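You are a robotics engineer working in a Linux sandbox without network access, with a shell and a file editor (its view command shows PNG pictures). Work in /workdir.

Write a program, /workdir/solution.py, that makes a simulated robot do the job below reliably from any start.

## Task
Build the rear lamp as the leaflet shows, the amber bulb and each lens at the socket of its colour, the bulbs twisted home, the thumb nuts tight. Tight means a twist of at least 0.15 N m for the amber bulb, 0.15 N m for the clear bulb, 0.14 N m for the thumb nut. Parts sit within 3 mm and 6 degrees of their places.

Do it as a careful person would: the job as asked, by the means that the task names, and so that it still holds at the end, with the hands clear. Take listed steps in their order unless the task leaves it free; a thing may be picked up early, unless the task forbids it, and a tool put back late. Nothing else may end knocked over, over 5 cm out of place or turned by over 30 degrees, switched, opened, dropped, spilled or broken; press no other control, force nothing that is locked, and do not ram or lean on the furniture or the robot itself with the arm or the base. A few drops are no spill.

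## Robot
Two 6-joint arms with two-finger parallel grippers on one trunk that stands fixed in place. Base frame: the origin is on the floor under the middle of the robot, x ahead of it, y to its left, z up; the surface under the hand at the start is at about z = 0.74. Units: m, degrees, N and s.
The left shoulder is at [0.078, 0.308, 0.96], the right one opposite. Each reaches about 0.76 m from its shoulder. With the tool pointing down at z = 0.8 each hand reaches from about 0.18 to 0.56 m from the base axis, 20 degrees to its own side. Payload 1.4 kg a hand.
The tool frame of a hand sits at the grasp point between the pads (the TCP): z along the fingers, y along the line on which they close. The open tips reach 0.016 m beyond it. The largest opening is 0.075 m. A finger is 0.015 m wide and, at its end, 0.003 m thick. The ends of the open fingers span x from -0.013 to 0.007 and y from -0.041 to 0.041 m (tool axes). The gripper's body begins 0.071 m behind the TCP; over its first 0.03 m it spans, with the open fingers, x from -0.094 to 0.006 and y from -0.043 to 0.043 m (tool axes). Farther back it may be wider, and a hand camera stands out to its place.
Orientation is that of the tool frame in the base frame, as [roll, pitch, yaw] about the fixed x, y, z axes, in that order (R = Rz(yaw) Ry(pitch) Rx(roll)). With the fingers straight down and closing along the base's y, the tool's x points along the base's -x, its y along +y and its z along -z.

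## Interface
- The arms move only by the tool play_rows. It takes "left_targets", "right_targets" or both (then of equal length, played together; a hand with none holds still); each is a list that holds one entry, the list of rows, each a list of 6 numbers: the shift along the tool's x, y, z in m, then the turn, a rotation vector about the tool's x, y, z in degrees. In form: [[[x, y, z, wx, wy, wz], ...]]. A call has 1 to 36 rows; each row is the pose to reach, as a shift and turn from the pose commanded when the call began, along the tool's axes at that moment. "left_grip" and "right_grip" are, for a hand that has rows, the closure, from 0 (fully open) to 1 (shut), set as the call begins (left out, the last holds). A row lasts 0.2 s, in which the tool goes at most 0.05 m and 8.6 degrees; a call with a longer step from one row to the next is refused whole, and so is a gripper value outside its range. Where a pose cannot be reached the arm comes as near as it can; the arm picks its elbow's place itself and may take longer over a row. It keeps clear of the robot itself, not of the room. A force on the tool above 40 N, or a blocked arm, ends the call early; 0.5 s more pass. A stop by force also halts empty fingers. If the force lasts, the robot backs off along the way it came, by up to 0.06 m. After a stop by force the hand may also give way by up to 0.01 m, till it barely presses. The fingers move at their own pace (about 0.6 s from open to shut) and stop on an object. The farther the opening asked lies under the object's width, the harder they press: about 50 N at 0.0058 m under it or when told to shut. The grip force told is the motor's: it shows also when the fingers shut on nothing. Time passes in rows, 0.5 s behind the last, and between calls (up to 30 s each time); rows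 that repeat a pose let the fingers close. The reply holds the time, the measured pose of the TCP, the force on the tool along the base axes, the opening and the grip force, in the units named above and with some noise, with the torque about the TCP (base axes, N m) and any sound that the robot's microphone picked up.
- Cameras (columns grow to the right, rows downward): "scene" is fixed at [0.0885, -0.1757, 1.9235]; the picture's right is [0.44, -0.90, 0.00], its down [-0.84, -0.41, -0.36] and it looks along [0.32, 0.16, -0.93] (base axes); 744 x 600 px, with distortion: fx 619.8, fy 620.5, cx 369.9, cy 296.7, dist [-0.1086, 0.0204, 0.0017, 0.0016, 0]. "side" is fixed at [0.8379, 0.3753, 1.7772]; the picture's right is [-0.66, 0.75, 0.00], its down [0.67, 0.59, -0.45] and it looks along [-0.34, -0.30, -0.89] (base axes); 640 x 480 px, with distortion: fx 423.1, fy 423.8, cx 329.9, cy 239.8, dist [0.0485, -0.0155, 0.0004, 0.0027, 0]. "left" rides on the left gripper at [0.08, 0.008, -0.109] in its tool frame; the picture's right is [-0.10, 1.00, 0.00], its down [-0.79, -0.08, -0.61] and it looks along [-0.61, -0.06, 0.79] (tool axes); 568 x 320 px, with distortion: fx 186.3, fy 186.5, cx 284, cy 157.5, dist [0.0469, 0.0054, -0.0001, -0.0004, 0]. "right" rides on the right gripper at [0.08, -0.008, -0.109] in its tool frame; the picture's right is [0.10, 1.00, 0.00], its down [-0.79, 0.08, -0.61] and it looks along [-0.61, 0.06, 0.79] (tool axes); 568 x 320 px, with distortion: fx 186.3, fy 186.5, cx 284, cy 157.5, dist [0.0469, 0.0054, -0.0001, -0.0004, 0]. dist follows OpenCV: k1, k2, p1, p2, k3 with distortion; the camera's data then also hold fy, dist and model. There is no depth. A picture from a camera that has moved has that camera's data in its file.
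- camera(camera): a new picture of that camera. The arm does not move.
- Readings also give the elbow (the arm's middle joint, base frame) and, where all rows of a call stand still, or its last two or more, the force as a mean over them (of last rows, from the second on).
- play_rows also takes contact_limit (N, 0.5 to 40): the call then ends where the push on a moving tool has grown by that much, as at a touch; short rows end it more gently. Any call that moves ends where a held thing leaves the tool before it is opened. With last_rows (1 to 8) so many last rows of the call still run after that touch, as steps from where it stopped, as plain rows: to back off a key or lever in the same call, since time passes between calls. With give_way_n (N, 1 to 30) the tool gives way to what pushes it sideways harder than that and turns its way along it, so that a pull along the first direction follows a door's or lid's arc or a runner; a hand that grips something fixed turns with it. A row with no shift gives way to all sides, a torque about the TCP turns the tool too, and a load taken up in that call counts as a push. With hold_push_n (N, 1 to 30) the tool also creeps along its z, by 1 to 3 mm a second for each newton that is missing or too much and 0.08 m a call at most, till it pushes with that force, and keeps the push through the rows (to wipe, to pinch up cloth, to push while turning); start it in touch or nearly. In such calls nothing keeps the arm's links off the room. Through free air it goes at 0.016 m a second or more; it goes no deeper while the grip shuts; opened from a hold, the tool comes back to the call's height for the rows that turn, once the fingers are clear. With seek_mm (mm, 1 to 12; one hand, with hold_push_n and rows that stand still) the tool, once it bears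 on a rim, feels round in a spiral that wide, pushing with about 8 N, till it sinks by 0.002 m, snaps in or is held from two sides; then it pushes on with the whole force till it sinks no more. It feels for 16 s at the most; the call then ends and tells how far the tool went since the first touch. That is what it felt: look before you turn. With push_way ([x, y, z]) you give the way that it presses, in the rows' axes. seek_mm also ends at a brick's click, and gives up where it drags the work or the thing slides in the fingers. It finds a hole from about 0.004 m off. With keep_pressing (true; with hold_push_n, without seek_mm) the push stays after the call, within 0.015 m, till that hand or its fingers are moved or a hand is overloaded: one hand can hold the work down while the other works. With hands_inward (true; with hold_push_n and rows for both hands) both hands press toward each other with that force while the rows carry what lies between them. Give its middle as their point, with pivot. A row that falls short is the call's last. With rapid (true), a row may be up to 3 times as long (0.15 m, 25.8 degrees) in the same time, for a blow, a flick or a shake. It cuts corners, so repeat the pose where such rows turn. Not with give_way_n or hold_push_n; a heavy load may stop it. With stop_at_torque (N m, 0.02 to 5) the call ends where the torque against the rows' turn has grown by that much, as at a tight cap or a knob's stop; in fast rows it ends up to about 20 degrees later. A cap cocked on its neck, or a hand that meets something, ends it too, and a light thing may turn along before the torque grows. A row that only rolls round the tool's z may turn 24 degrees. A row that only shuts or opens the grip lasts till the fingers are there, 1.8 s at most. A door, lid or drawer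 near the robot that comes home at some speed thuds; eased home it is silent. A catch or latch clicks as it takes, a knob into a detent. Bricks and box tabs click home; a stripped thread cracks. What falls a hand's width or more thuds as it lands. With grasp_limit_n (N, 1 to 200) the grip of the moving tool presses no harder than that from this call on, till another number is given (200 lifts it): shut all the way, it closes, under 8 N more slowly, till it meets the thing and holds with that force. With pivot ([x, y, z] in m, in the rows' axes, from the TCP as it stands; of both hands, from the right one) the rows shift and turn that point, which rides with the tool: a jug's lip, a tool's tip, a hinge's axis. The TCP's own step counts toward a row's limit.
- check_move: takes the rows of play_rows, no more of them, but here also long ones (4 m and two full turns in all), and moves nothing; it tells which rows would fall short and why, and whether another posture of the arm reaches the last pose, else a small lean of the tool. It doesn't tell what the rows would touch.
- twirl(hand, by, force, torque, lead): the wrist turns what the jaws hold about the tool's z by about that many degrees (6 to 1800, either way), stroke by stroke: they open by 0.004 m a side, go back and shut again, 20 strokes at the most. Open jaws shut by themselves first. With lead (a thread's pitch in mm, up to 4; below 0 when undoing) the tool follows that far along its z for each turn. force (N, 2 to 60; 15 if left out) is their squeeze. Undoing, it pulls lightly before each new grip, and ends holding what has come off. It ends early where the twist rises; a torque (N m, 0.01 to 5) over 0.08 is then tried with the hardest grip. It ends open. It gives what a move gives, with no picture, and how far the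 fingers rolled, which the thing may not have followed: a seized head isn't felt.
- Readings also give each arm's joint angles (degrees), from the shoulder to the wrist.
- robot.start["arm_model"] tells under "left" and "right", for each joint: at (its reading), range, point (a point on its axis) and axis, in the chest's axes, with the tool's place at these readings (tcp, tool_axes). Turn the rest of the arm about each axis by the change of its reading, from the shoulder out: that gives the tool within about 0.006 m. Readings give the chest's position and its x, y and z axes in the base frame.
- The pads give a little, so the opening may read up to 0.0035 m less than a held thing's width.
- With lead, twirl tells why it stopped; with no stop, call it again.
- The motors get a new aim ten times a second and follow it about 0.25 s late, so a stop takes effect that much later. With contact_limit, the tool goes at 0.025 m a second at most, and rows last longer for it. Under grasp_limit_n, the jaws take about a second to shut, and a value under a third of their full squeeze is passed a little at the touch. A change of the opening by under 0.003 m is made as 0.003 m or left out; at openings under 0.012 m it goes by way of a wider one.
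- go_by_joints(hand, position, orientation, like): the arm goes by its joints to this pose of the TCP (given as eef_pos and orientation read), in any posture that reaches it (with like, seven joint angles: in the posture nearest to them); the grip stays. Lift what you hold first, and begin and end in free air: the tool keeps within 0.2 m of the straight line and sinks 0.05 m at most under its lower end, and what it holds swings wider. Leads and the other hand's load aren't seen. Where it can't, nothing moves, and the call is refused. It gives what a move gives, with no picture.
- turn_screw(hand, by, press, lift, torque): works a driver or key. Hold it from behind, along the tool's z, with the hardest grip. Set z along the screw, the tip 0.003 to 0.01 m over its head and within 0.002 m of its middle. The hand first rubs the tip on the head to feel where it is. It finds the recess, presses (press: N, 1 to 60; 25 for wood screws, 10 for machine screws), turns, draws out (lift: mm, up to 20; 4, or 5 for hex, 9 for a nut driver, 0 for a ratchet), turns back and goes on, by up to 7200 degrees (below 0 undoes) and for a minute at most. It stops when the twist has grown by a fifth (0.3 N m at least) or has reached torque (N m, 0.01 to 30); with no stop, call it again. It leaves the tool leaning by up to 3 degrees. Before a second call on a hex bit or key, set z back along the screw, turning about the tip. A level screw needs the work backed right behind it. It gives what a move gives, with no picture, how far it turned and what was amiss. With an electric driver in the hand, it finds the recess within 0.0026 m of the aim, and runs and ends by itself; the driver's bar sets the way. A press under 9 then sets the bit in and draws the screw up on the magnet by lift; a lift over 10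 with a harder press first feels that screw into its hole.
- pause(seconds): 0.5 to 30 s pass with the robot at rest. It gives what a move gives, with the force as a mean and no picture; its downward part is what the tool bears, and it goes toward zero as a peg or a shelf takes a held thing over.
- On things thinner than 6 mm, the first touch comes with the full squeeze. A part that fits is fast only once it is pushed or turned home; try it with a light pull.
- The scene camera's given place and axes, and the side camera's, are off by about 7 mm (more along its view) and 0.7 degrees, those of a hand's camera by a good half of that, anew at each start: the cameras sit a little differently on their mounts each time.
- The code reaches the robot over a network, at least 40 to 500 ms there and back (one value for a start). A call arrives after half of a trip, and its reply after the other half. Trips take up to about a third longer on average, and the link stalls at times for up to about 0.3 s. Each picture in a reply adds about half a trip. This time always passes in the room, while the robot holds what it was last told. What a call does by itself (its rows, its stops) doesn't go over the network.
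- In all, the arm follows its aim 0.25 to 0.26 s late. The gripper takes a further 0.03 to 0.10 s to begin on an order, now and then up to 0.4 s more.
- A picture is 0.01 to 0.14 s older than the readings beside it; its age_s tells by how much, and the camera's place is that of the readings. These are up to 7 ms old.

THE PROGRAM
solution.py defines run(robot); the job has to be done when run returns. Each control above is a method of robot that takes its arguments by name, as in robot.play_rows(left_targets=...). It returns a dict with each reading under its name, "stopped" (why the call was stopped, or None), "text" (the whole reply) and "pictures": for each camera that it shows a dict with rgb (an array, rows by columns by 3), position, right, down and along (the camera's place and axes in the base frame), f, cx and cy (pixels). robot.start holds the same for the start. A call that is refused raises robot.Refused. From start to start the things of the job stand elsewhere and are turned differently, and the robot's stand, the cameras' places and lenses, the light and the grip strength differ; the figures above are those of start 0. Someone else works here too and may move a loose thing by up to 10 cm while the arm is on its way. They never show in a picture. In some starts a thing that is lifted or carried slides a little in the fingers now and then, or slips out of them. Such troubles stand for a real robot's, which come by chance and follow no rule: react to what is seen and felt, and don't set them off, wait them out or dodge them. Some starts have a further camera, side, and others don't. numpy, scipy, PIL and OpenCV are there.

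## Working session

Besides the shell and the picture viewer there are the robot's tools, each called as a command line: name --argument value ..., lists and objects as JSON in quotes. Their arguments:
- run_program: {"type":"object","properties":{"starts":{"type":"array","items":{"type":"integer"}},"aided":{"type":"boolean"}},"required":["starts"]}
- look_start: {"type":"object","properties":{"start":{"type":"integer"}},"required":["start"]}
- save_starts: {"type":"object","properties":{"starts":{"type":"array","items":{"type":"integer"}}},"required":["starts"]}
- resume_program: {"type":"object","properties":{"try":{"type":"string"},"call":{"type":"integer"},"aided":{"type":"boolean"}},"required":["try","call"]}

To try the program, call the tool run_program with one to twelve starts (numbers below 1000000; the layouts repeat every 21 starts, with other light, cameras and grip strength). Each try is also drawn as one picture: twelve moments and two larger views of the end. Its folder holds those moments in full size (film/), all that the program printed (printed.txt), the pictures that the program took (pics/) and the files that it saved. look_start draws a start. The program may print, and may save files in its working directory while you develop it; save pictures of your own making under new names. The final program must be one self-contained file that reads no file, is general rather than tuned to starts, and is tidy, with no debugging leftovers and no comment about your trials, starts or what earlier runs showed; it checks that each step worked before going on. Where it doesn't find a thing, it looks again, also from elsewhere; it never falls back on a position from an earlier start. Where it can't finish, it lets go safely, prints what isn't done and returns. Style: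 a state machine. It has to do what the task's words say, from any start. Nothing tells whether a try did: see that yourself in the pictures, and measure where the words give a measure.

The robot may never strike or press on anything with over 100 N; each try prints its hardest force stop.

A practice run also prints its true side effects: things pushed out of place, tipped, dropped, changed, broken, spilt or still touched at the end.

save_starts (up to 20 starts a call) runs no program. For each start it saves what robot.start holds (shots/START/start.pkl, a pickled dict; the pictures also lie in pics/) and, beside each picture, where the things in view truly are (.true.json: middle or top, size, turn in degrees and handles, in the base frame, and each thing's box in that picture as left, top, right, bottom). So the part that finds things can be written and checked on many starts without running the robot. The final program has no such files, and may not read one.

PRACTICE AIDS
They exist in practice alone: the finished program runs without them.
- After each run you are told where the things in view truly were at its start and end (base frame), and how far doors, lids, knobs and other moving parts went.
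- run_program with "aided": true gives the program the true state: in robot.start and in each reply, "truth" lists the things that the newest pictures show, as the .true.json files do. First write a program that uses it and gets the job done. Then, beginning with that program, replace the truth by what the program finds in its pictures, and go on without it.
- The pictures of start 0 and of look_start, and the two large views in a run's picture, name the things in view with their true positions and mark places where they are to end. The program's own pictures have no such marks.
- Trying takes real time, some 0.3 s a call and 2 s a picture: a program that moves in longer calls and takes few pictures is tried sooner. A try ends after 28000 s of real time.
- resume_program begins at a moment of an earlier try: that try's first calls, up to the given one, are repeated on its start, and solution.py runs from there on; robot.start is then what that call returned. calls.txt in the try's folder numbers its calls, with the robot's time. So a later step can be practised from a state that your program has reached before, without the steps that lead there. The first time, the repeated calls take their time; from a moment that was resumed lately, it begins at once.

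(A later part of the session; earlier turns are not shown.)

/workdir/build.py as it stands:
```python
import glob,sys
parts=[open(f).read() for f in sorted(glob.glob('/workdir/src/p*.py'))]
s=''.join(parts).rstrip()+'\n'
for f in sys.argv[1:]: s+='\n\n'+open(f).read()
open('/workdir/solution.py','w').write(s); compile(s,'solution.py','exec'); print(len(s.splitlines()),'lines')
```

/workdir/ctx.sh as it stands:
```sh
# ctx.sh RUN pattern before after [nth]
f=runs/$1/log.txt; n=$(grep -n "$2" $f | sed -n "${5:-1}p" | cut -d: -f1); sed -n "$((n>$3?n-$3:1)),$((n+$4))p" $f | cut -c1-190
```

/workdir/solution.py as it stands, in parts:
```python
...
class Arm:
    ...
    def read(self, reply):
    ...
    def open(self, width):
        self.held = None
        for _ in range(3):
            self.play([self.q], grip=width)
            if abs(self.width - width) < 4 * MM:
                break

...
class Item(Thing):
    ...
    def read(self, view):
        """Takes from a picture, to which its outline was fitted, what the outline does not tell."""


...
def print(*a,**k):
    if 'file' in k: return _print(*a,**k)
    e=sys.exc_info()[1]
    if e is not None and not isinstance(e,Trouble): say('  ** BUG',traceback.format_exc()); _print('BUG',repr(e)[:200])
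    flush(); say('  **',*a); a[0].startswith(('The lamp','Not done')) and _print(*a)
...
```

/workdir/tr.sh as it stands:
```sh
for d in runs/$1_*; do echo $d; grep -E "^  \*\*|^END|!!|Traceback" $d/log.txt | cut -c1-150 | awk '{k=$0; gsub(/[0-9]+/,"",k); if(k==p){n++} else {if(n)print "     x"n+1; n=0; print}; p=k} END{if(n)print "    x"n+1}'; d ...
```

run_program --starts '[299,320,308,309,305,314,306,303,296,294,297,301]' --aided true

```text
start 299: the program ran to its end; ended at 2046 s after 1000 calls; force stops 0; side effects: none; picture: runs/094_start299/film.png
truly, at the start (base frame, m): lamp housing middle [0.561, -0.042, 0.764], turned -148.0 degrees; reflector bowl middle [0.564, 0.414, 0.756], turned -112.0 degrees; amber lens middle [0.462, -0.534, 0.759], turned -139.0 degrees; reflector bowl middle [0.465, 0.425, 0.756], turned 161.0 degrees; red lens middle [0.432, -0.276, 0.759], turned 1.0 degrees; reflector bowl middle [0.588, 0.16, 0.764], turned -151.0 degrees; clear lens middle [0.548, -0.26, 0.759], turned -97.0 degrees; blue seal middle [0.771, 0.267, 0.758], turned -116.0 degrees; chrome bezel middle [0.665, -0.382, 0.76], turned -85.0 degrees; amber bulb middle [0.367, 0.244, 0.751], turned 101.0 degrees; clear bulb middle [0.363, 0.176, 0.751], turned 93.0 degrees; clear bulb middle [0.456, 0.273, 0.769], turned -99.0 degrees; thumb nut middle [0.435, -0.364, 0.747], turned -122.0 degrees; thumb nut middle [0.506, -0.365, 0.747], turned -41.0 degrees; bulb block middle [0.447, 0.216, 0.748], turned -99.0 degrees; reflector block middle [0.566, 0.273, 0.747], turned -85.0 degrees
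truly, at the end (base frame, m): lamp housing middle [0.422, -0.072, 0.764], turned -85.0 degrees; reflector bowl middle [0.415, -0.073, 0.764], turned -179.0 degrees; amber lens middle [0.409, 0.001, 0.791], turned -62.0 degrees; reflector bowl middle [0.409, 0.001, 0.764], turned 156.0 degrees; red lens middle [0.416, -0.073, 0.791], turned 98.0 degrees; reflector bowl middle [0.421, -0.146, 0.764], turned 168.0 degrees; clear lens middle [0.422, -0.146, 0.791], turned -81.0 degrees; blue seal middle [0.415, -0.073, 0.771], turned -85.0 degrees; chrome bezel middle [0.416, -0.072, 0.779], turned -85.0 degrees; amber bulb middle [0.409, 0.001, 0.777], turned 101.0 degrees; clear bulb middle [0.421, -0.146, 0.777], turned 132.0 degrees; clear bulb middle [0.415, -0.073, 0.777], turned 116.0 degrees; thumb nut middle [0.426, -0.21, 0.789], turned -113.0 degrees; thumb nut middle [0.404, 0.065, 0.789], turned -13.0 degrees
The lamp is built.
setbacks 1

start 320: the program ran to its end; ended at 1700 s after 895 calls; force stops 0; side effects: none; picture: runs/094_start320/film.png
truly, at the start (base frame, m): lamp housing middle [0.561, -0.042, 0.764], turned -148.0 degrees; reflector bowl middle [0.564, 0.414, 0.756], turned -112.0 degrees; amber lens middle [0.462, -0.534, 0.759], turned -139.0 degrees; reflector bowl middle [0.465, 0.425, 0.756], turned 161.0 degrees; red lens middle [0.432, -0.276, 0.759], turned 1.0 degrees; reflector bowl middle [0.588, 0.16, 0.764], turned -151.0 degrees; clear lens middle [0.548, -0.26, 0.759], turned -97.0 degrees; blue seal middle [0.771, 0.267, 0.758], turned -116.0 degrees; chrome bezel middle [0.665, -0.382, 0.76], turned -85.0 degrees; amber bulb middle [0.367, 0.244, 0.751], turned 101.0 degrees; clear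 bulb middle [0.363, 0.176, 0.751], turned 93.0 degrees; clear bulb middle [0.456, 0.273, 0.769], turned -99.0 degrees; thumb nut middle [0.435, -0.364, 0.747], turned -122.0 degrees; thumb nut middle [0.506, -0.365, 0.747], turned -41.0 degrees; bulb block middle [0.447, 0.216, 0.748], turned -99.0 degrees; reflector block middle [0.566, 0.273, 0.747], turned -85.0 degrees
truly, at the end (base frame, m): lamp housing middle [0.421, -0.076, 0.764], turned -91.0 degrees; amber lens middle [0.415, -0.002, 0.791], turned -40.0 degrees; reflector bowl middle [0.415, -0.002, 0.764], turned 75.0 degrees; red lens middle [0.415, -0.076, 0.791], turned 48.0 degrees; reflector bowl middle [0.413, -0.149, 0.764], turned 179.0 degrees; clear lens middle [0.413, -0.15, 0.791], turned -96.0 degrees; blue seal middle [0.414, -0.076, 0.771], turned -91.0 degrees; chrome bezel middle [0.414, -0.075, 0.779], turned -91.0 degrees; amber bulb middle [0.414, -0.002, 0.777], turned 96.0 degrees; clear bulb middle [0.413, -0.15, 0.777], turned 151.0 degrees; thumb nut middle [0.415, 0.062, 0.789], turned 31.0 degrees; thumb nut middle [0.412, -0.214, 0.789], turned -60.0 degrees
The lamp is built.
setbacks 5

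start 308: the program ran to its end; ended at 1997 s after 898 calls; force stops 0; side effects: none; picture: runs/094_start308/film.png
truly, at the start (base frame, m): lamp housing middle [0.575, -0.014, 0.764], turned -90.0 degrees; reflector bowl middle [0.453, 0.475, 0.756], turned 128.0 degrees; amber lens middle [0.513, -0.51, 0.759], turned 3.0 degrees; reflector bowl middle [0.531, 0.336, 0.764], turned -83.0 degrees; red lens middle [0.44, -0.117, 0.759], turned -26.0 degrees; reflector bowl middle [0.701, -0.015, 0.756], turned -122.0 degrees; clear lens middle [0.548, -0.348, 0.759], turned 28.0 degrees; blue seal middle [0.697, 0.346, 0.758], turned -63.0 degrees; chrome bezel middle [0.668, -0.385, 0.76], turned -87.0 degrees; amber bulb middle [0.378, 0.235, 0.751], turned -53.0 degrees; clear bulb middle [0.435, 0.021, 0.751], turned 159.0 degrees; clear bulb middle [0.367, 0.351, 0.751], turned -45.0 degrees; thumb nut middle [0.388, -0.271, 0.747], turned 120.0 degrees; thumb nut middle [0.445, -0.452, 0.747], turned -158.0 degrees; bulb block middle [0.433, 0.276, 0.748], turned -90.0 degrees; reflector block middle [0.53, 0.299, 0.747], turned -98.0 degrees
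truly, at the end (base frame, m): lamp housing middle [0.446, -0.097, 0.764], turned -73.0 degrees; reflector bowl middle [0.418, -0.028, 0.764], turned 106.0 degrees; amber lens middle [0.418, -0.028, 0.791], turned 94.0 degrees; reflector bowl middle [0.44, -0.099, 0.764], turned -133.0 degrees; red lens middle [0.44, -0.099, 0.791], turned -15.0 degrees; reflector bowl middle [0.461, -0.17, 0.764], turned -46.0 degrees; clear lens middle [0.462, -0.169, 0.791], turned 3.0 degrees; blue seal middle [0.44, -0.099, 0.771], turned -73.0 degrees; chrome bezel middle [0.44, -0.1, 0.779], turned -73.0 degrees; amber bulb middle [0.418, -0.028, 0.777], turned 101.0 degrees; clear bulb middle [0.439, -0.099, 0.777], turned 90.0 degrees; clear bulb middle [0.461, -0.17, 0.777], turned -180.0 degrees; thumb nut middle [0.48, -0.231, 0.789], turned 87.0 degrees; thumb nut middle [0.399, 0.033, 0.789], turned -128.0 degrees
The lamp is built.
setbacks 0

start 309: the program ran to its end; ended at 1465 s after 782 calls; force stops 0; side effects: none; picture: runs/094_start309/film.png
truly, at the start (base frame, m): lamp housing middle [0.463, 0.107, 0.764], turned 117.0 degrees; reflector bowl middle [0.513, 0.578, 0.76], turned -85.0 degrees; amber lens middle [0.484, -0.357, 0.759], turned -118.0 degrees; reflector bowl middle [0.486, 0.442, 0.76], turned -107.0 degrees; red lens middle [0.478, -0.131, 0.759], turned -121.0 degrees; reflector bowl middle [0.661, 0.042, 0.756], turned -123.0 degrees; clear lens middle [0.538, -0.251, 0.759], turned 165.0 degrees; blue seal middle [0.668, 0.393, 0.758], turned -102.0 degrees; chrome bezel middle [0.671, -0.201, 0.76], turned -94.0 degrees; amber bulb middle [0.433, 0.376, 0.769], turned -90.0 degrees; clear bulb middle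 [0.373, 0.369, 0.751], turned -29.0 degrees; clear bulb middle [0.383, 0.451, 0.751], turned 48.0 degrees; thumb nut middle [0.396, -0.113, 0.747], turned -129.0 degrees; thumb nut middle [0.384, -0.16, 0.747], turned 89.0 degrees; bulb block middle [0.433, 0.376, 0.748], turned -90.0 degrees; reflector block middle [0.538, 0.439, 0.747], turned -95.0 degrees
truly, at the end (base frame, m): lamp housing middle [0.417, 0.07, 0.764], turned 95.0 degrees; reflector bowl middle [0.424, 0.072, 0.764], turned -118.0 degrees; amber lens middle [0.431, -0.002, 0.791], turned -64.0 degrees; reflector bowl middle [0.418, 0.145, 0.764], turned 158.0 degrees; red lens middle [0.425, 0.072, 0.791], turned -105.0 degrees; reflector bowl middle [0.432, -0.003, 0.764], turned -157.0 degrees; clear lens middle [0.418, 0.145, 0.791], turned -120.0 degrees; blue seal middle [0.424, 0.071, 0.771], turned -85.0 degrees; chrome bezel middle [0.424, 0.072, 0.779], turned -85.0 degrees; amber bulb middle [0.431, -0.003, 0.777], turned 156.0 degrees; clear bulb middle [0.424, 0.071, 0.777], turned 125.0 degrees; thumb nut middle [0.411, 0.208, 0.789], turned 57.0 degrees; thumb nut middle [0.437, -0.066, 0.789], turned 72.0 degrees
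The lamp is built.
setbacks 1

start 305: the program ran to its end; ended at 1697 s after 836 calls; force stops 0; side effects: none; picture: runs/094_start305/film.png
truly, at the start (base frame, m): lamp housing middle [0.585, 0.055, 0.764], turned 9.0 degrees; reflector bowl middle [0.549, 0.421, 0.76], turned -104.0 degrees; amber lens middle [0.57, -0.362, 0.759], turned -87.0 degrees; reflector bowl middle [0.578, 0.302, 0.764], turned 99.0 degrees; red lens middle [0.525, -0.108, 0.759], turned 121.0 degrees; reflector bowl middle [0.509, 0.603, 0.756], turned 109.0 degrees; clear lens middle [0.557, -0.264, 0.759], turned 93.0 degrees; blue seal middle [0.698, 0.437, 0.758], turned -93.0 degrees; chrome bezel middle [0.673, -0.275, 0.76], turned -91.0 degrees; amber bulb middle [0.406, 0.312, 0.751], turned 64.0 degrees; clear bulb middle [0.533, 0.177, 0.751], turned -57.0 degrees; clear bulb middle [0.416, 0.431, 0.751], turned 25.0 degrees; thumb nut middle [0.546, -0.185, 0.747], turned -3.0 degrees; thumb nut middle [0.429, -0.274, 0.747], turned 66.0 degrees; bulb block middle [0.483, 0.376, 0.748], turned -90.0 degrees; reflector block middle [0.578, 0.346, 0.747], turned -99.0 degrees
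truly, at the end (base frame, m): lamp housing middle [0.434, 0.028, 0.764], turned 94.0 degrees; reflector bowl middle [0.436, 0.101, 0.764], turned -149.0 degrees; amber lens middle [0.446, -0.046, 0.791], turned -57.0 degrees; reflector bowl middle [0.441, 0.029, 0.764], turned 64.0 degrees; red lens middle [0.441, 0.028, 0.791], turned -117.0 degrees; reflector bowl middle [0.445, -0.045, 0.764], turned 28.0 degrees; clear lens middle [0.437, 0.102, 0.791], turned 156.0 degrees; blue seal middle [0.441, 0.028, 0.771], turned -86.0 degrees; chrome bezel middle [0.442, 0.028, 0.779], turned -86.0 degrees; amber bulb middle [0.446, -0.046, 0.777], turned 108.0 degrees; clear bulb middle [0.436, 0.102, 0.777], turned 119.0 degrees; clear bulb middle [0.441, 0.028, 0.777], turned -40.0 degrees; thumb nut middle [0.432, 0.166, 0.789], turned -21.0 degrees; thumb nut middle [0.45, -0.11, 0.789], turned 17.0 degrees
The lamp is built.
setbacks 0

start 314: the program ran to its end; ended at 1807 s after 875 calls; force stops 0; side effects: none; picture: runs/094_start314/film.png
truly, at the start (base frame, m): lamp housing middle [0.472, -0.044, 0.764], turned -88.0 degrees; reflector bowl middle [0.715, 0.013, 0.756], turned -91.0 degrees; amber lens middle [0.527, -0.492, 0.759], turned 176.0 degrees; reflector bowl middle [0.586, 0.097, 0.756], turned 7.0 degrees; red lens middle [0.581, -0.182, 0.759], turned 3.0 degrees; reflector bowl middle [0.63, -0.066, 0.756], turned -108.0 degrees; clear lens middle [0.516, -0.37, 0.759], turned -9.0 degrees; blue seal middle [0.679, 0.323, 0.758], turned -92.0 degrees; chrome bezel middle [0.686, -0.306, 0.76], turned -85.0 degrees; amber bulb middle [0.427, 0.236, 0.751], turned 82.0 degrees; clear bulb middle [0.41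, 0.149, 0.751], turned -180.0 degrees; clear bulb middle [0.513, 0.424, 0.751], turned -131.0 degrees; thumb nut middle [0.503, -0.287, 0.747], turned -81.0 degrees; thumb nut middle [0.447, -0.339, 0.747], turned 154.0 degrees; bulb block middle [0.483, 0.276, 0.748], turned -90.0 degrees; reflector block middle [0.578, 0.306, 0.747], turned -90.0 degrees
truly, at the end (base frame, m): lamp housing middle [0.468, -0.047, 0.764], turned -87.0 degrees; reflector bowl middle [0.457, 0.026, 0.764], turned -137.0 degrees; amber lens middle [0.457, 0.027, 0.791], turned -108.0 degrees; reflector bowl middle [0.461, -0.047, 0.764], turned -8.0 degrees; red lens middle [0.462, -0.047, 0.791], turned 64.0 degrees; reflector bowl middle [0.465, -0.121, 0.764], turned -128.0 degrees; clear lens middle [0.466, -0.121, 0.791], turned 46.0 degrees; blue seal middle [0.461, -0.047, 0.771], turned -87.0 degrees; chrome bezel middle [0.461, -0.047, 0.779], turned -87.0 degrees; amber bulb middle [0.457, 0.026, 0.777], turned 118.0 degrees; clear bulb middle [0.465, -0.122, 0.777], turned 169.0 degrees; clear bulb middle [0.461, -0.048, 0.777], turned 96.0 degrees; thumb nut middle [0.454, 0.09, 0.789], turned -83.0 degrees; thumb nut middle [0.468, -0.185, 0.789], turned -165.0 degrees
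The lamp is built.
setbacks 2

start 306: the program ran to its end; ended at 1757 s after 919 calls; force stops 0; side effects: none; picture: runs/094_start306/film.png
truly, at the start (base frame, m): lamp housing middle [0.606, -0.104, 0.764], turned -173.0 degrees; reflector bowl middle [0.45, 0.501, 0.756], turned -88.0 degrees; amber lens middle [0.545, -0.444, 0.759], turned -135.0 degrees; reflector bowl middle [0.701, 0.019, 0.756], turned -122.0 degrees; red lens middle [0.578, -0.244, 0.759], turned -90.0 degrees; reflector bowl middle [0.543, 0.096, 0.756], turned -83.0 degrees; clear lens middle [0.468, -0.316, 0.759], turned -89.0 degrees; blue seal middle [0.696, 0.322, 0.758], turned -98.0 degrees; chrome bezel middle [0.706, -0.386, 0.76], turned -97.0 degrees; amber bulb middle [0.418, 0.225, 0.751], turned -179.0 degrees; clear bulb middle [0.45, 0.136, 0.751], turned 97.0 degrees; clear bulb middle [0.425, 0.307, 0.751], turned 73.0 degrees; thumb nut middle [0.561, -0.312, 0.747], turned 140.0 degrees; thumb nut middle [0.422, -0.432, 0.747], turned 2.0 degrees; bulb block middle [0.483, 0.276, 0.748], turned -90.0 degrees; reflector block middle [0.578, 0.306, 0.747], turned -90.0 degrees
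truly, at the end (base frame, m): lamp housing middle [0.456, -0.09, 0.764], turned -91.0 degrees; reflector bowl middle [0.45, -0.017, 0.764], turned -161.0 degrees; amber lens middle [0.451, -0.016, 0.791], turned -86.0 degrees; reflector bowl middle [0.448, -0.164, 0.764], turned 170.0 degrees; red lens middle [0.449, -0.091, 0.791], turned -8.0 degrees; reflector bowl middle [0.449, -0.091, 0.764], turned -107.0 degrees; clear lens middle [0.448, -0.164, 0.791], turned -111.0 degrees; blue seal middle [0.449, -0.09, 0.771], turned -91.0 degrees; chrome bezel middle [0.45, -0.091, 0.779], turned -91.0 degrees; amber bulb middle [0.45, -0.016, 0.777], turned 84.0 degrees; clear bulb middle [0.447, -0.164, 0.777], turned 164.0 degrees; clear bulb middle [0.449, -0.09, 0.777], turned 75.0 degrees; thumb nut middle [0.451, 0.048, 0.789], turned 161.0 degrees; thumb nut middle [0.446, -0.228, 0.789], turned 5.0 degrees
The lamp is built.
setbacks 0

start 303: the program ran to its end; ended at 1816 s after 877 calls; force stops 0; side effects: none; picture: runs/094_start303/film.png
truly, at the start (base frame, m): lamp housing middle [0.581, 0.001, 0.764], turned -93.0 degrees; reflector bowl middle [0.588, 0.503, 0.756], turned -58.0 degrees; amber lens middle [0.485, -0.482, 0.759], turned 52.0 degrees; reflector bowl middle [0.459, 0.037, 0.756], turned 105.0 degrees; red lens middle [0.579, -0.24, 0.759], turned -80.0 degrees; reflector bowl middle [0.725, 0.129, 0.756], turned 21.0 degrees; clear lens middle [0.545, -0.365, 0.759], turned -118.0 degrees; blue seal middle [0.71, 0.34, 0.758], turned -96.0 degrees; chrome bezel middle [0.73, -0.377, 0.76], turned -94.0 degrees; amber bulb middle [0.417, 0.343, 0.751], turned -117.0 degrees; clear bulb middle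 [0.459, 0.12, 0.751], turned -177.0 degrees; clear bulb middle [0.487, 0.445, 0.751], turned -49.0 degrees; thumb nut middle [0.438, -0.185, 0.747], turned 118.0 degrees; thumb nut middle [0.437, -0.255, 0.747], turned 46.0 degrees; bulb block middle [0.483, 0.276, 0.748], turned -90.0 degrees; reflector block middle [0.578, 0.306, 0.747], turned -90.0 degrees
truly, at the end (base frame, m): lamp housing middle [0.437, 0.014, 0.764], turned -84.0 degrees; reflector bowl middle [0.438, -0.06, 0.764], turned -104.0 degrees; amber lens middle [0.423, 0.087, 0.791], turned 108.0 degrees; reflector bowl middle [0.422, 0.087, 0.764], turned 105.0 degrees; red lens middle [0.431, 0.014, 0.791], turned -45.0 degrees; reflector bowl middle [0.43, 0.014, 0.764], turned -23.0 degrees; clear lens middle [0.438, -0.06, 0.791], turned -93.0 degrees; blue seal middle [0.43, 0.014, 0.771], turned -84.0 degrees; chrome bezel middle [0.431, 0.013, 0.779], turned -85.0 degrees; amber bulb middle [0.423, 0.087, 0.777], turned 130.0 degrees; clear bulb middle [0.437, -0.06, 0.777], turned 100.0 degrees; clear bulb middle [0.43, 0.014, 0.777], turned -9.0 degrees; thumb nut middle [0.416, 0.151, 0.789], turned 102.0 degrees; thumb nut middle [0.443, -0.124, 0.789], turned 80.0 degrees
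The lamp is built.
setbacks 6

start 296: the program ran to its end; ended at 1811 s after 850 calls; force stops 0; side effects: none; picture: runs/094_start296/film.png
truly, at the start (base frame, m): lamp housing middle [0.592, -0.046, 0.764], turned -25.0 degrees; reflector bowl middle [0.425, 0.377, 0.756], turned -1.0 degrees; amber lens middle [0.536, -0.542, 0.759], turned -12.0 degrees; reflector bowl middle [0.509, 0.118, 0.756], turned -58.0 degrees; red lens middle [0.582, -0.202, 0.759], turned -90.0 degrees; reflector bowl middle [0.71, 0.105, 0.756], turned 1.0 degrees; clear lens middle [0.583, -0.346, 0.759], turned -95.0 degrees; blue seal middle [0.73, 0.322, 0.758], turned -63.0 degrees; chrome bezel middle [0.696, -0.328, 0.76], turned -97.0 degrees; amber bulb middle [0.498, 0.272, 0.769], turned -85.0 degrees; clear bulb middle [0.436, 0.246, 0.751], turned -111.0 degrees; clear bulb middle [0.467, 0.465, 0.751], turned 114.0 degrees; thumb nut middle [0.463, -0.23, 0.747], turned -34.0 degrees; thumb nut middle [0.414, -0.321, 0.747], turned -170.0 degrees; bulb block middle [0.498, 0.272, 0.748], turned -85.0 degrees; reflector block middle [0.578, 0.306, 0.747], turned -90.0 degrees
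truly, at the end (base frame, m): lamp housing middle [0.469, -0.041, 0.764], turned -84.0 degrees; reflector bowl middle [0.454, 0.032, 0.764], turned -4.0 degrees; amber lens middle [0.455, 0.032, 0.791], turned 55.0 degrees; reflector bowl middle [0.463, -0.041, 0.764], turned -80.0 degrees; red lens middle [0.463, -0.042, 0.791], turned -42.0 degrees; reflector bowl middle [0.47, -0.115, 0.764], turned -62.0 degrees; clear lens middle [0.47, -0.115, 0.791], turned -97.0 degrees; blue seal middle [0.462, -0.041, 0.771], turned -84.0 degrees; chrome bezel middle [0.463, -0.042, 0.779], turned -84.0 degrees; amber bulb middle [0.455, 0.032, 0.777], turned -80.0 degrees; clear bulb middle [0.462, -0.042, 0.777], turned 102.0 degrees; clear bulb middle [0.47, -0.115, 0.777], turned 91.0 degrees; thumb nut middle [0.448, 0.096, 0.789], turned -80.0 degrees; thumb nut middle [0.476, -0.179, 0.789], turned -121.0 degrees
The lamp is built.
setbacks 2

start 294: the program ran to its end; ended at 1824 s after 816 calls; force stops 0; side effects: none; picture: runs/094_start294/film.png
truly, at the start (base frame, m): lamp housing middle [0.462, -0.117, 0.764], turned 173.0 degrees; reflector bowl middle [0.479, 0.098, 0.756], turned -64.0 degrees; amber lens middle [0.442, -0.479, 0.759], turned 168.0 degrees; reflector bowl middle [0.584, 0.096, 0.756], turned 13.0 degrees; red lens middle [0.444, -0.245, 0.759], turned 2.0 degrees; reflector bowl middle [0.579, -0.001, 0.756], turned -159.0 degrees; clear lens middle [0.427, -0.356, 0.759], turned -78.0 degrees; blue seal middle [0.65, 0.306, 0.758], turned -89.0 degrees; chrome bezel middle [0.584, -0.371, 0.76], turned -100.0 degrees; amber bulb middle [0.326, 0.207, 0.751], turned 19.0 degrees; clear bulb middle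 [0.314, 0.299, 0.751], turned 114.0 degrees; clear bulb middle [0.319, 0.421, 0.751], turned 124.0 degrees; thumb nut middle [0.36, -0.216, 0.747], turned -160.0 degrees; thumb nut middle [0.349, -0.401, 0.747], turned 122.0 degrees; bulb block middle [0.383, 0.276, 0.748], turned -90.0 degrees; reflector block middle [0.478, 0.306, 0.747], turned -90.0 degrees
truly, at the end (base frame, m): lamp housing middle [0.412, -0.042, 0.764], turned 122.0 degrees; amber lens middle [0.457, -0.1, 0.791], turned 139.0 degrees; reflector bowl middle [0.417, -0.038, 0.764], turned -9.0 degrees; red lens middle [0.417, -0.038, 0.791], turned 22.0 degrees; reflector bowl middle [0.457, -0.101, 0.764], turned -174.0 degrees; clear lens middle [0.379, 0.025, 0.791], turned -11.0 degrees; blue seal middle [0.417, -0.038, 0.771], turned -58.0 degrees; chrome bezel middle [0.418, -0.038, 0.779], turned -58.0 degrees; amber bulb middle [0.457, -0.101, 0.777], turned 27.0 degrees; clear bulb middle [0.417, -0.038, 0.777], turned 106.0 degrees; clear bulb middle [0.378, 0.024, 0.777], turned -31.0 degrees; thumb nut middle [0.344, 0.078, 0.789], turned 112.0 degrees; thumb nut middle [0.491, -0.155, 0.789], turned 135.0 degrees
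The lamp is built.
setbacks 0

start 297: the program ran to its end; ended at 1587 s after 832 calls; force stops 0; side effects: none; picture: runs/094_start297/film.png
truly, at the start (base frame, m): lamp housing middle [0.402, -0.055, 0.764], turned 13.0 degrees; reflector bowl middle [0.329, 0.404, 0.756], turned -174.0 degrees; amber lens middle [0.387, -0.555, 0.759], turned -40.0 degrees; reflector bowl middle [0.463, 0.108, 0.756], turned 65.0 degrees; red lens middle [0.454, -0.258, 0.759], turned -87.0 degrees; reflector bowl middle [0.444, 0.3, 0.764], turned -142.0 degrees; clear lens middle [0.438, -0.425, 0.759], turned -81.0 degrees; blue seal middle [0.573, 0.302, 0.758], turned -93.0 degrees; chrome bezel middle [0.555, -0.369, 0.76], turned -93.0 degrees; amber bulb middle [0.271, 0.223, 0.751], turned 36.0 degrees; clear bulb middle [0.331, 0.055, 0.751], turned -77.0 degrees; clear bulb middle [0.333, 0.284, 0.769], turned -90.0 degrees; thumb nut middle [0.435, -0.164, 0.747], turned -153.0 degrees; thumb nut middle [0.325, -0.22, 0.747], turned 174.0 degrees; bulb block middle [0.333, 0.226, 0.748], turned -90.0 degrees; reflector block middle [0.444, 0.3, 0.747], turned -85.0 degrees
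truly, at the end (base frame, m): lamp housing middle [0.385, -0.001, 0.764], turned 33.0 degrees; reflector bowl middle [0.388, -0.007, 0.764], turned 93.0 degrees; amber lens middle [0.326, -0.049, 0.791], turned 52.0 degrees; reflector bowl middle [0.327, -0.048, 0.764], turned 8.0 degrees; red lens middle [0.388, -0.007, 0.791], turned -45.0 degrees; clear lens middle [0.45, 0.033, 0.791], turned -18.0 degrees; blue seal middle [0.388, -0.007, 0.771], turned -147.0 degrees; chrome bezel middle [0.389, -0.008, 0.779], turned 33.0 degrees; amber bulb middle [0.327, -0.048, 0.777], turned -161.0 degrees; clear bulb middle [0.388, -0.007, 0.777], turned 36.0 degrees; thumb nut middle [0.504, 0.069, 0.789], turned -177.0 degrees; thumb nut middle [0.273, -0.083, 0.789], turned 166.0 degrees
The lamp is built.
setbacks 1

start 301: the program ran to its end; ended at 1780 s after 868 calls; force stops 0; side effects: none; picture: runs/094_start301/film.png
truly, at the start (base frame, m): lamp housing middle [0.479, 0.079, 0.764], turned 126.0 degrees; reflector bowl middle [0.567, 0.587, 0.756], turned -68.0 degrees; amber lens middle [0.626, -0.423, 0.759], turned 86.0 degrees; reflector bowl middle [0.582, 0.36, 0.764], turned -109.0 degrees; red lens middle [0.564, -0.144, 0.759], turned -156.0 degrees; reflector bowl middle [0.448, 0.555, 0.756], turned 31.0 degrees; clear lens middle [0.54, -0.28, 0.759], turned -122.0 degrees; blue seal middle [0.707, 0.415, 0.758], turned -95.0 degrees; chrome bezel middle [0.688, -0.196, 0.76], turned -88.0 degrees; amber bulb middle [0.41, 0.362, 0.751], turned 33.0 degrees; clear bulb middle [0.416, 0.277, 0.751], turned 179.0 degrees; clear bulb middle [0.407, 0.466, 0.751], turned 144.0 degrees; thumb nut middle [0.44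, -0.129, 0.747], turned 30.0 degrees; thumb nut middle [0.421, -0.191, 0.747], turned -100.0 degrees; bulb block middle [0.483, 0.376, 0.748], turned -90.0 degrees; reflector block middle [0.563, 0.388, 0.747], turned -81.0 degrees
truly, at the end (base frame, m): lamp housing middle [0.433, 0.052, 0.764], turned 78.0 degrees; reflector bowl middle [0.454, 0.123, 0.764], turned -136.0 degrees; amber lens middle [0.424, -0.021, 0.791], turned 128.0 degrees; reflector bowl middle [0.424, -0.021, 0.764], turned -166.0 degrees; red lens middle [0.441, 0.051, 0.791], turned -129.0 degrees; reflector bowl middle [0.44, 0.051, 0.764], turned -27.0 degrees; clear lens middle [0.455, 0.123, 0.791], turned -85.0 degrees; blue seal middle [0.439, 0.051, 0.771], turned -102.0 degrees; chrome bezel middle [0.44, 0.051, 0.779], turned -102.0 degrees; amber bulb middle [0.424, -0.021, 0.777], turned 106.0 degrees; clear bulb middle [0.455, 0.123, 0.777], turned -26.0 degrees; clear bulb middle [0.44, 0.051, 0.777], turned -26.0 degrees; thumb nut middle [0.468, 0.186, 0.789], turned 73.0 degrees; thumb nut middle [0.411, -0.084, 0.789], turned -56.0 degrees
The lamp is built.
setbacks 0
```

```bash
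cd /workdir; rm -rf src_v12; cp -r src src_v12; sh tr.sh 094 | cut -c1-200; python3 build.py; cp solution.py solution_v12.py; python3 -m pyflakes solution.py 2>&1 | head; grep -n "truth\|open(\|pickle\|imwrite\|start [0-9]" solution.py | grep -v "arm.open\|def open\|self.open" | head
```

```text
runs/094_start294
  ** The lamp is built.
END END calls 816 t 1823.6 real 1877 cpu 130 setbacks 0
runs/094_start296
  ** fit: there is no way to bring the reflector to its seat
     x2
  ** The lamp is built.
END END calls 850 t 1811.3 real 1898 cpu 146 setbacks 2
runs/094_start297
  ** fetch: the clear bulb is not where it was
  ** The lamp is built.
END END calls 832 t 1587.3 real 1792 cpu 193 setbacks 1
runs/094_start299
  ** fit: the left arm stopped: stopped in row 27 (left hand): the held thing left the tool; the commanded pose is now the measured one
  ** The lamp is built.
END END calls 1000 t 2046.3 real 2126 cpu 153 setbacks 1
runs/094_start301
  ** The lamp is built.
END END calls 868 t 1779.9 real 1903 cpu 140 setbacks 0
runs/094_start303
  ** haul: the reflector is not where it was
  ** fetch: there is no way to bring the clear bulb to its seat
  ** fetch: the right arm stopped: stopped in row 7 (right hand): the held thing left the tool; the commanded pose is now the measured one
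  ** The lamp is built.
END END calls 877 t 1815.8 real 1912 cpu 175 setbacks 6
runs/094_start305
  ** The lamp is built.
END END calls 836 t 1696.8 real 1811 cpu 135 setbacks 0
runs/094_start306
  ** The lamp is built.
END END calls 919 t 1756.7 real 1838 cpu 155 setbacks 0
runs/094_start308
  ** The lamp is built.
END END calls 898 t 1996.7 real 1965 cpu 155 setbacks 0
runs/094_start309
  ** fetch: the clear bulb is not where it was
  ** The lamp is built.
END END calls 782 t 1464.9 real 1599 cpu 128 setbacks 1
runs/094_start314
  ** fetch: the reflector is not where it was
  ** fit: the thumb nut does not go in
  ** The lamp is built.
END END calls 875 t 1806.5 real 2035 cpu 156 setbacks 2
runs/094_start320
  ** fetch: the fingers did not get down to the seal
  ** fetch: there is no way to bring the seal to its seat
  ** The lamp is built.
END END calls 895 t 1700.2 real 1763 cpu 138 setbacks 5
2812 lines
python3.13: No module named pyflakes
```

```bash
cd /workdir; sed -n 1,40p solution.py; grep -n "#" solution.py | cut -c1-150; grep -n -i "trial\|earlier run\|debug\|TODO\|practice\|layout\|seed\|truth" solution.py; grep -n "print(" solution.py; python3 - <<'EOF'
import ast,re,collections
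s=open('/workdir/solution.py').read(); t=ast.parse(s)
names=collections.Counter(re.findall(r'[A-Za-z_]\w*',s))
for n in ast.walk(t):
    if isinstance(n,(ast.FunctionDef,ast.ClassDef)) and names[n.name]==1: print('unused',n.name)
    if isinstance(n,ast.Assign):
        for x in ast.walk(n.targets[0]):
            k=x.id if isinstance(x,ast.Name) else x.attr if isinstance(x,ast.Attribute) else None
            if k and names[k]==1: print('unused var',k,n.lineno)
EOF
```

```text
"""Builds the rear lamp: reflectors, bulbs, seal, lenses, bezel and thumb nuts, in the leaflet's order."""
import collections
import enum
import functools
import itertools

import cv2
import numpy as np
from scipy.ndimage import map_coordinates
from scipy.spatial.transform import Rotation

# ---------------------------------------------------------------- geometry

MM = 0.001
BENCH = 0.74
UP = np.array([0.0, 0.0, 1.0])
rad, deg, norm = np.radians, np.degrees, np.linalg.norm


def rot(v):
    return cv2.Rodrigues(np.asarray(v, float))[0]


def rotvec(R):
    return Rotation.from_matrix(R).as_rotvec()


def rot_x(a):
    c, s = np.cos(a), np.sin(a)
    return np.array([[1, 0, 0], [0, c, -s], [0, s, c]])


def rot_y(a):
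    c, s = np.cos(a), np.sin(a)
    return np.array([[c, 0, s], [0, 1, 0], [-s, 0, c]])


def rot_z(a):
    c, s = np.cos(a), np.sin(a)
    return np.array([[c, -s, 0], [s, c, 0], [0, 0, 1]])
12:# ---------------------------------------------------------------- geometry
123:# ---------------------------------------------------------------- kinematics
171:# ---------------------------------------------------------------- shapes
173:# How the inside of an edge differs from its outside in a picture, and in which of a view's channels that may show.
213:            # What lies down in the bore shows only through its mouth.
337:# A chrome cap mirrors the bench at its sides, and shows mostly by a grey stripe along its middle.
342:# What shows reliably of these shapes in the lamp, and once the seal is on.
354:# A finger, level by level from its tip: z, the x of its sloping back, and its thickness (mm).
400:# ---------------------------------------------------------------- seeing
418:        # Scaled so that a plain edge steps by one or more.
608:    # Two more unknowns: by how many pixels the whole outline looks fatter than it is, and by what share larger.
632:# ---------------------------------------------------------------- what is known
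734:# ---------------------------------------------------------------- an arm
736:# The errors of an arm: zeros and gains of its joints, their sag, its foot, its camera's mount, and a rest that drifts.
782:        # The wrong zeros turn the hand, but leave its tip near its place.
788:    # The model of the arm
826:    # Readings
871:    # Moves
1011:# ---------------------------------------------------------------- finding things on the bench
1083:# ---------------------------------------------------------------- the things of the job
1086:    LOST = 0        # its place is unknown
1087:    SPOTTED = 1     # found by its colour and plan
1088:    KNOWN = 2       # its outline was fitted in a picture from nearby
1089:    SEATED = 3      # in the lamp
1090:    DONE = 4        # in the lamp, and checked or turned home
1101:# A way to hold a part: the tool's pose in the part's frame. A grip by a thin wall only serves to move it nearer.
1104:# A way in which a part may lie, with its covariance; the unusual ones must fit better by their handicap.
1320:    # Flat grips reach past its middle, lest it squirt away. At the end of an arm's reach it is taken by its wall.
1495:# ---------------------------------------------------------------- the world as known
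1593:    # Finding things in the whole picture
1645:    # Fitting outlines
1687:            # It has most likely stayed where it was, and a flat view can hardly tell otherwise.
1754:# ---------------------------------------------------------------- planning the hands' work
1760:# The corner of the robot's own deck, and balls about the hand (place in the tool frame, radius) that must clear it.
1765:# How a part gets from one pose to another: the spin leaves it alike, and the grip is laid on that.
1985:# ---------------------------------------------------------------- planning where the housing goes
2086:# ---------------------------------------------------------------- what the hands do
2160:    # Carrying
2320:            # An arm that bears on something creeps outward.
2415:    # Turning
2461:    # Hauling
2538:# ---------------------------------------------------------------- the job as a state machine
2567:            print(f"{state.name.lower()}: {trouble}")
2575:                print(f"the {arm.hand} camera's mount is taken as given")
2797:        print("The lamp is built.")
2806:                print(f"give up: {trouble}")
2807:        print("Not done:", ", ".join(part.name for part in self.parts if part.status < Status.DONE))
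unused calibrate
unused inspect
unused choose
unused fetch
unused check
unused finish
unused give_up
```

```bash
cd /workdir; sh ctx.sh 094_start320 "did not get down to the seal" 14 14 | cut -c1-230; echo ------; sh ctx.sh 094_start303 "no way to bring" 8 12 | cut -c1-230
```

```text
  L384 housing 0.94/297e[4,-2,0] | clear bulb? 0.51>0.60/64e[4,0,1]t1/0
  settled [ 0.4 -0.3  0.2] 2
  release clear bulb off [ 1.2 -0.2  1.4] tilt 0.4 F [ 0.2 -1.2  5.1]
TURN clear bulb @391 t772
  turn clear bulb right 0 133 -87
  L393 housing 0.77~0.77/321e[4,-1,0]
  L395 housing 0.74/288e[4,-1,0]
  shut 23.8 50.2 z61
  torque 1 4 4 8 18 19 19 51 w 23.8 turned 94
FETCH seal @407 t796
  pick seal [729.5 290.2 757.8] left cost 17.9 lean 51 pitch 51 -> [416.  -76.  790.2]
  L412 seal 0.99/772e[3,1,0]
  L414 seal 0.94/733e[2,1,0]
  settled [ 5.2 -0.2  7.7] 5
  ** fetch: the fingers did not get down to the seal
RECOVER seal @420 t825
SURVEY seal @422 t828
INSPECT seal @422 t828
  L425 seal 0.99/430e[2,1,0]
FETCH seal @425 t831
  ** fetch: there is no way to bring the seal to its seat
RECOVER seal @425 t831
SURVEY seal @427 t834
INSPECT seal @427 t834
  L429 seal 0.99/316e[2,1,0]
HAUL seal @429 t838
  L434 seal 0.96/547e[2,1,0]
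  L441 seal 0.99/439e[2,0,0]
HAUL seal @441 t856
------
  release amber bulb off [-0.7  0.2 -0.4] tilt 0.7 F [-1.3 -0.4  3.4]
TURN amber bulb @326 t720
  turn amber bulb left 0 81 -139
  L329 housing 0.78~0.79/527e[-4,6,0]
  L331 housing 0.71/543e[-3,6,0]
  shut 23.8 50.5 z59
  torque 3 5 8 9 18 24 22 43 w 23.8 turned 94
FETCH clear bulb @343 t747
  ** fetch: there is no way to bring the clear bulb to its seat
RECOVER clear bulb @343 t747
SURVEY clear bulb @345 t751
INSPECT housing @345 t751
  L348 housing 0.91/470e[-4,4,0]
INSPECT clear bulb @348 t756
  L350 seal 0.94/402e[-2,4,0] | clear bulb? 0.12>0.31/71e[301,183,-26]t0/82
  L354 clear bulb? 0.19>0.26/72e[301,183,-26]t0/82
  L356 clear bulb? 0.15>0.28/77e[301,183,-26]t0/82
SURVEY clear bulb @356 t775
  survey scene [ 378. -600.  590.] leaflet  | reflector block  | bulb block  | clear bulb e[-2,5,0]t81/82
INSPECT clear bulb @358 t784
  L361 seal 1.00/340e[-2,4,0] | clear bulb 0.74~0.74/79e[-3,5,0]t81/82
```

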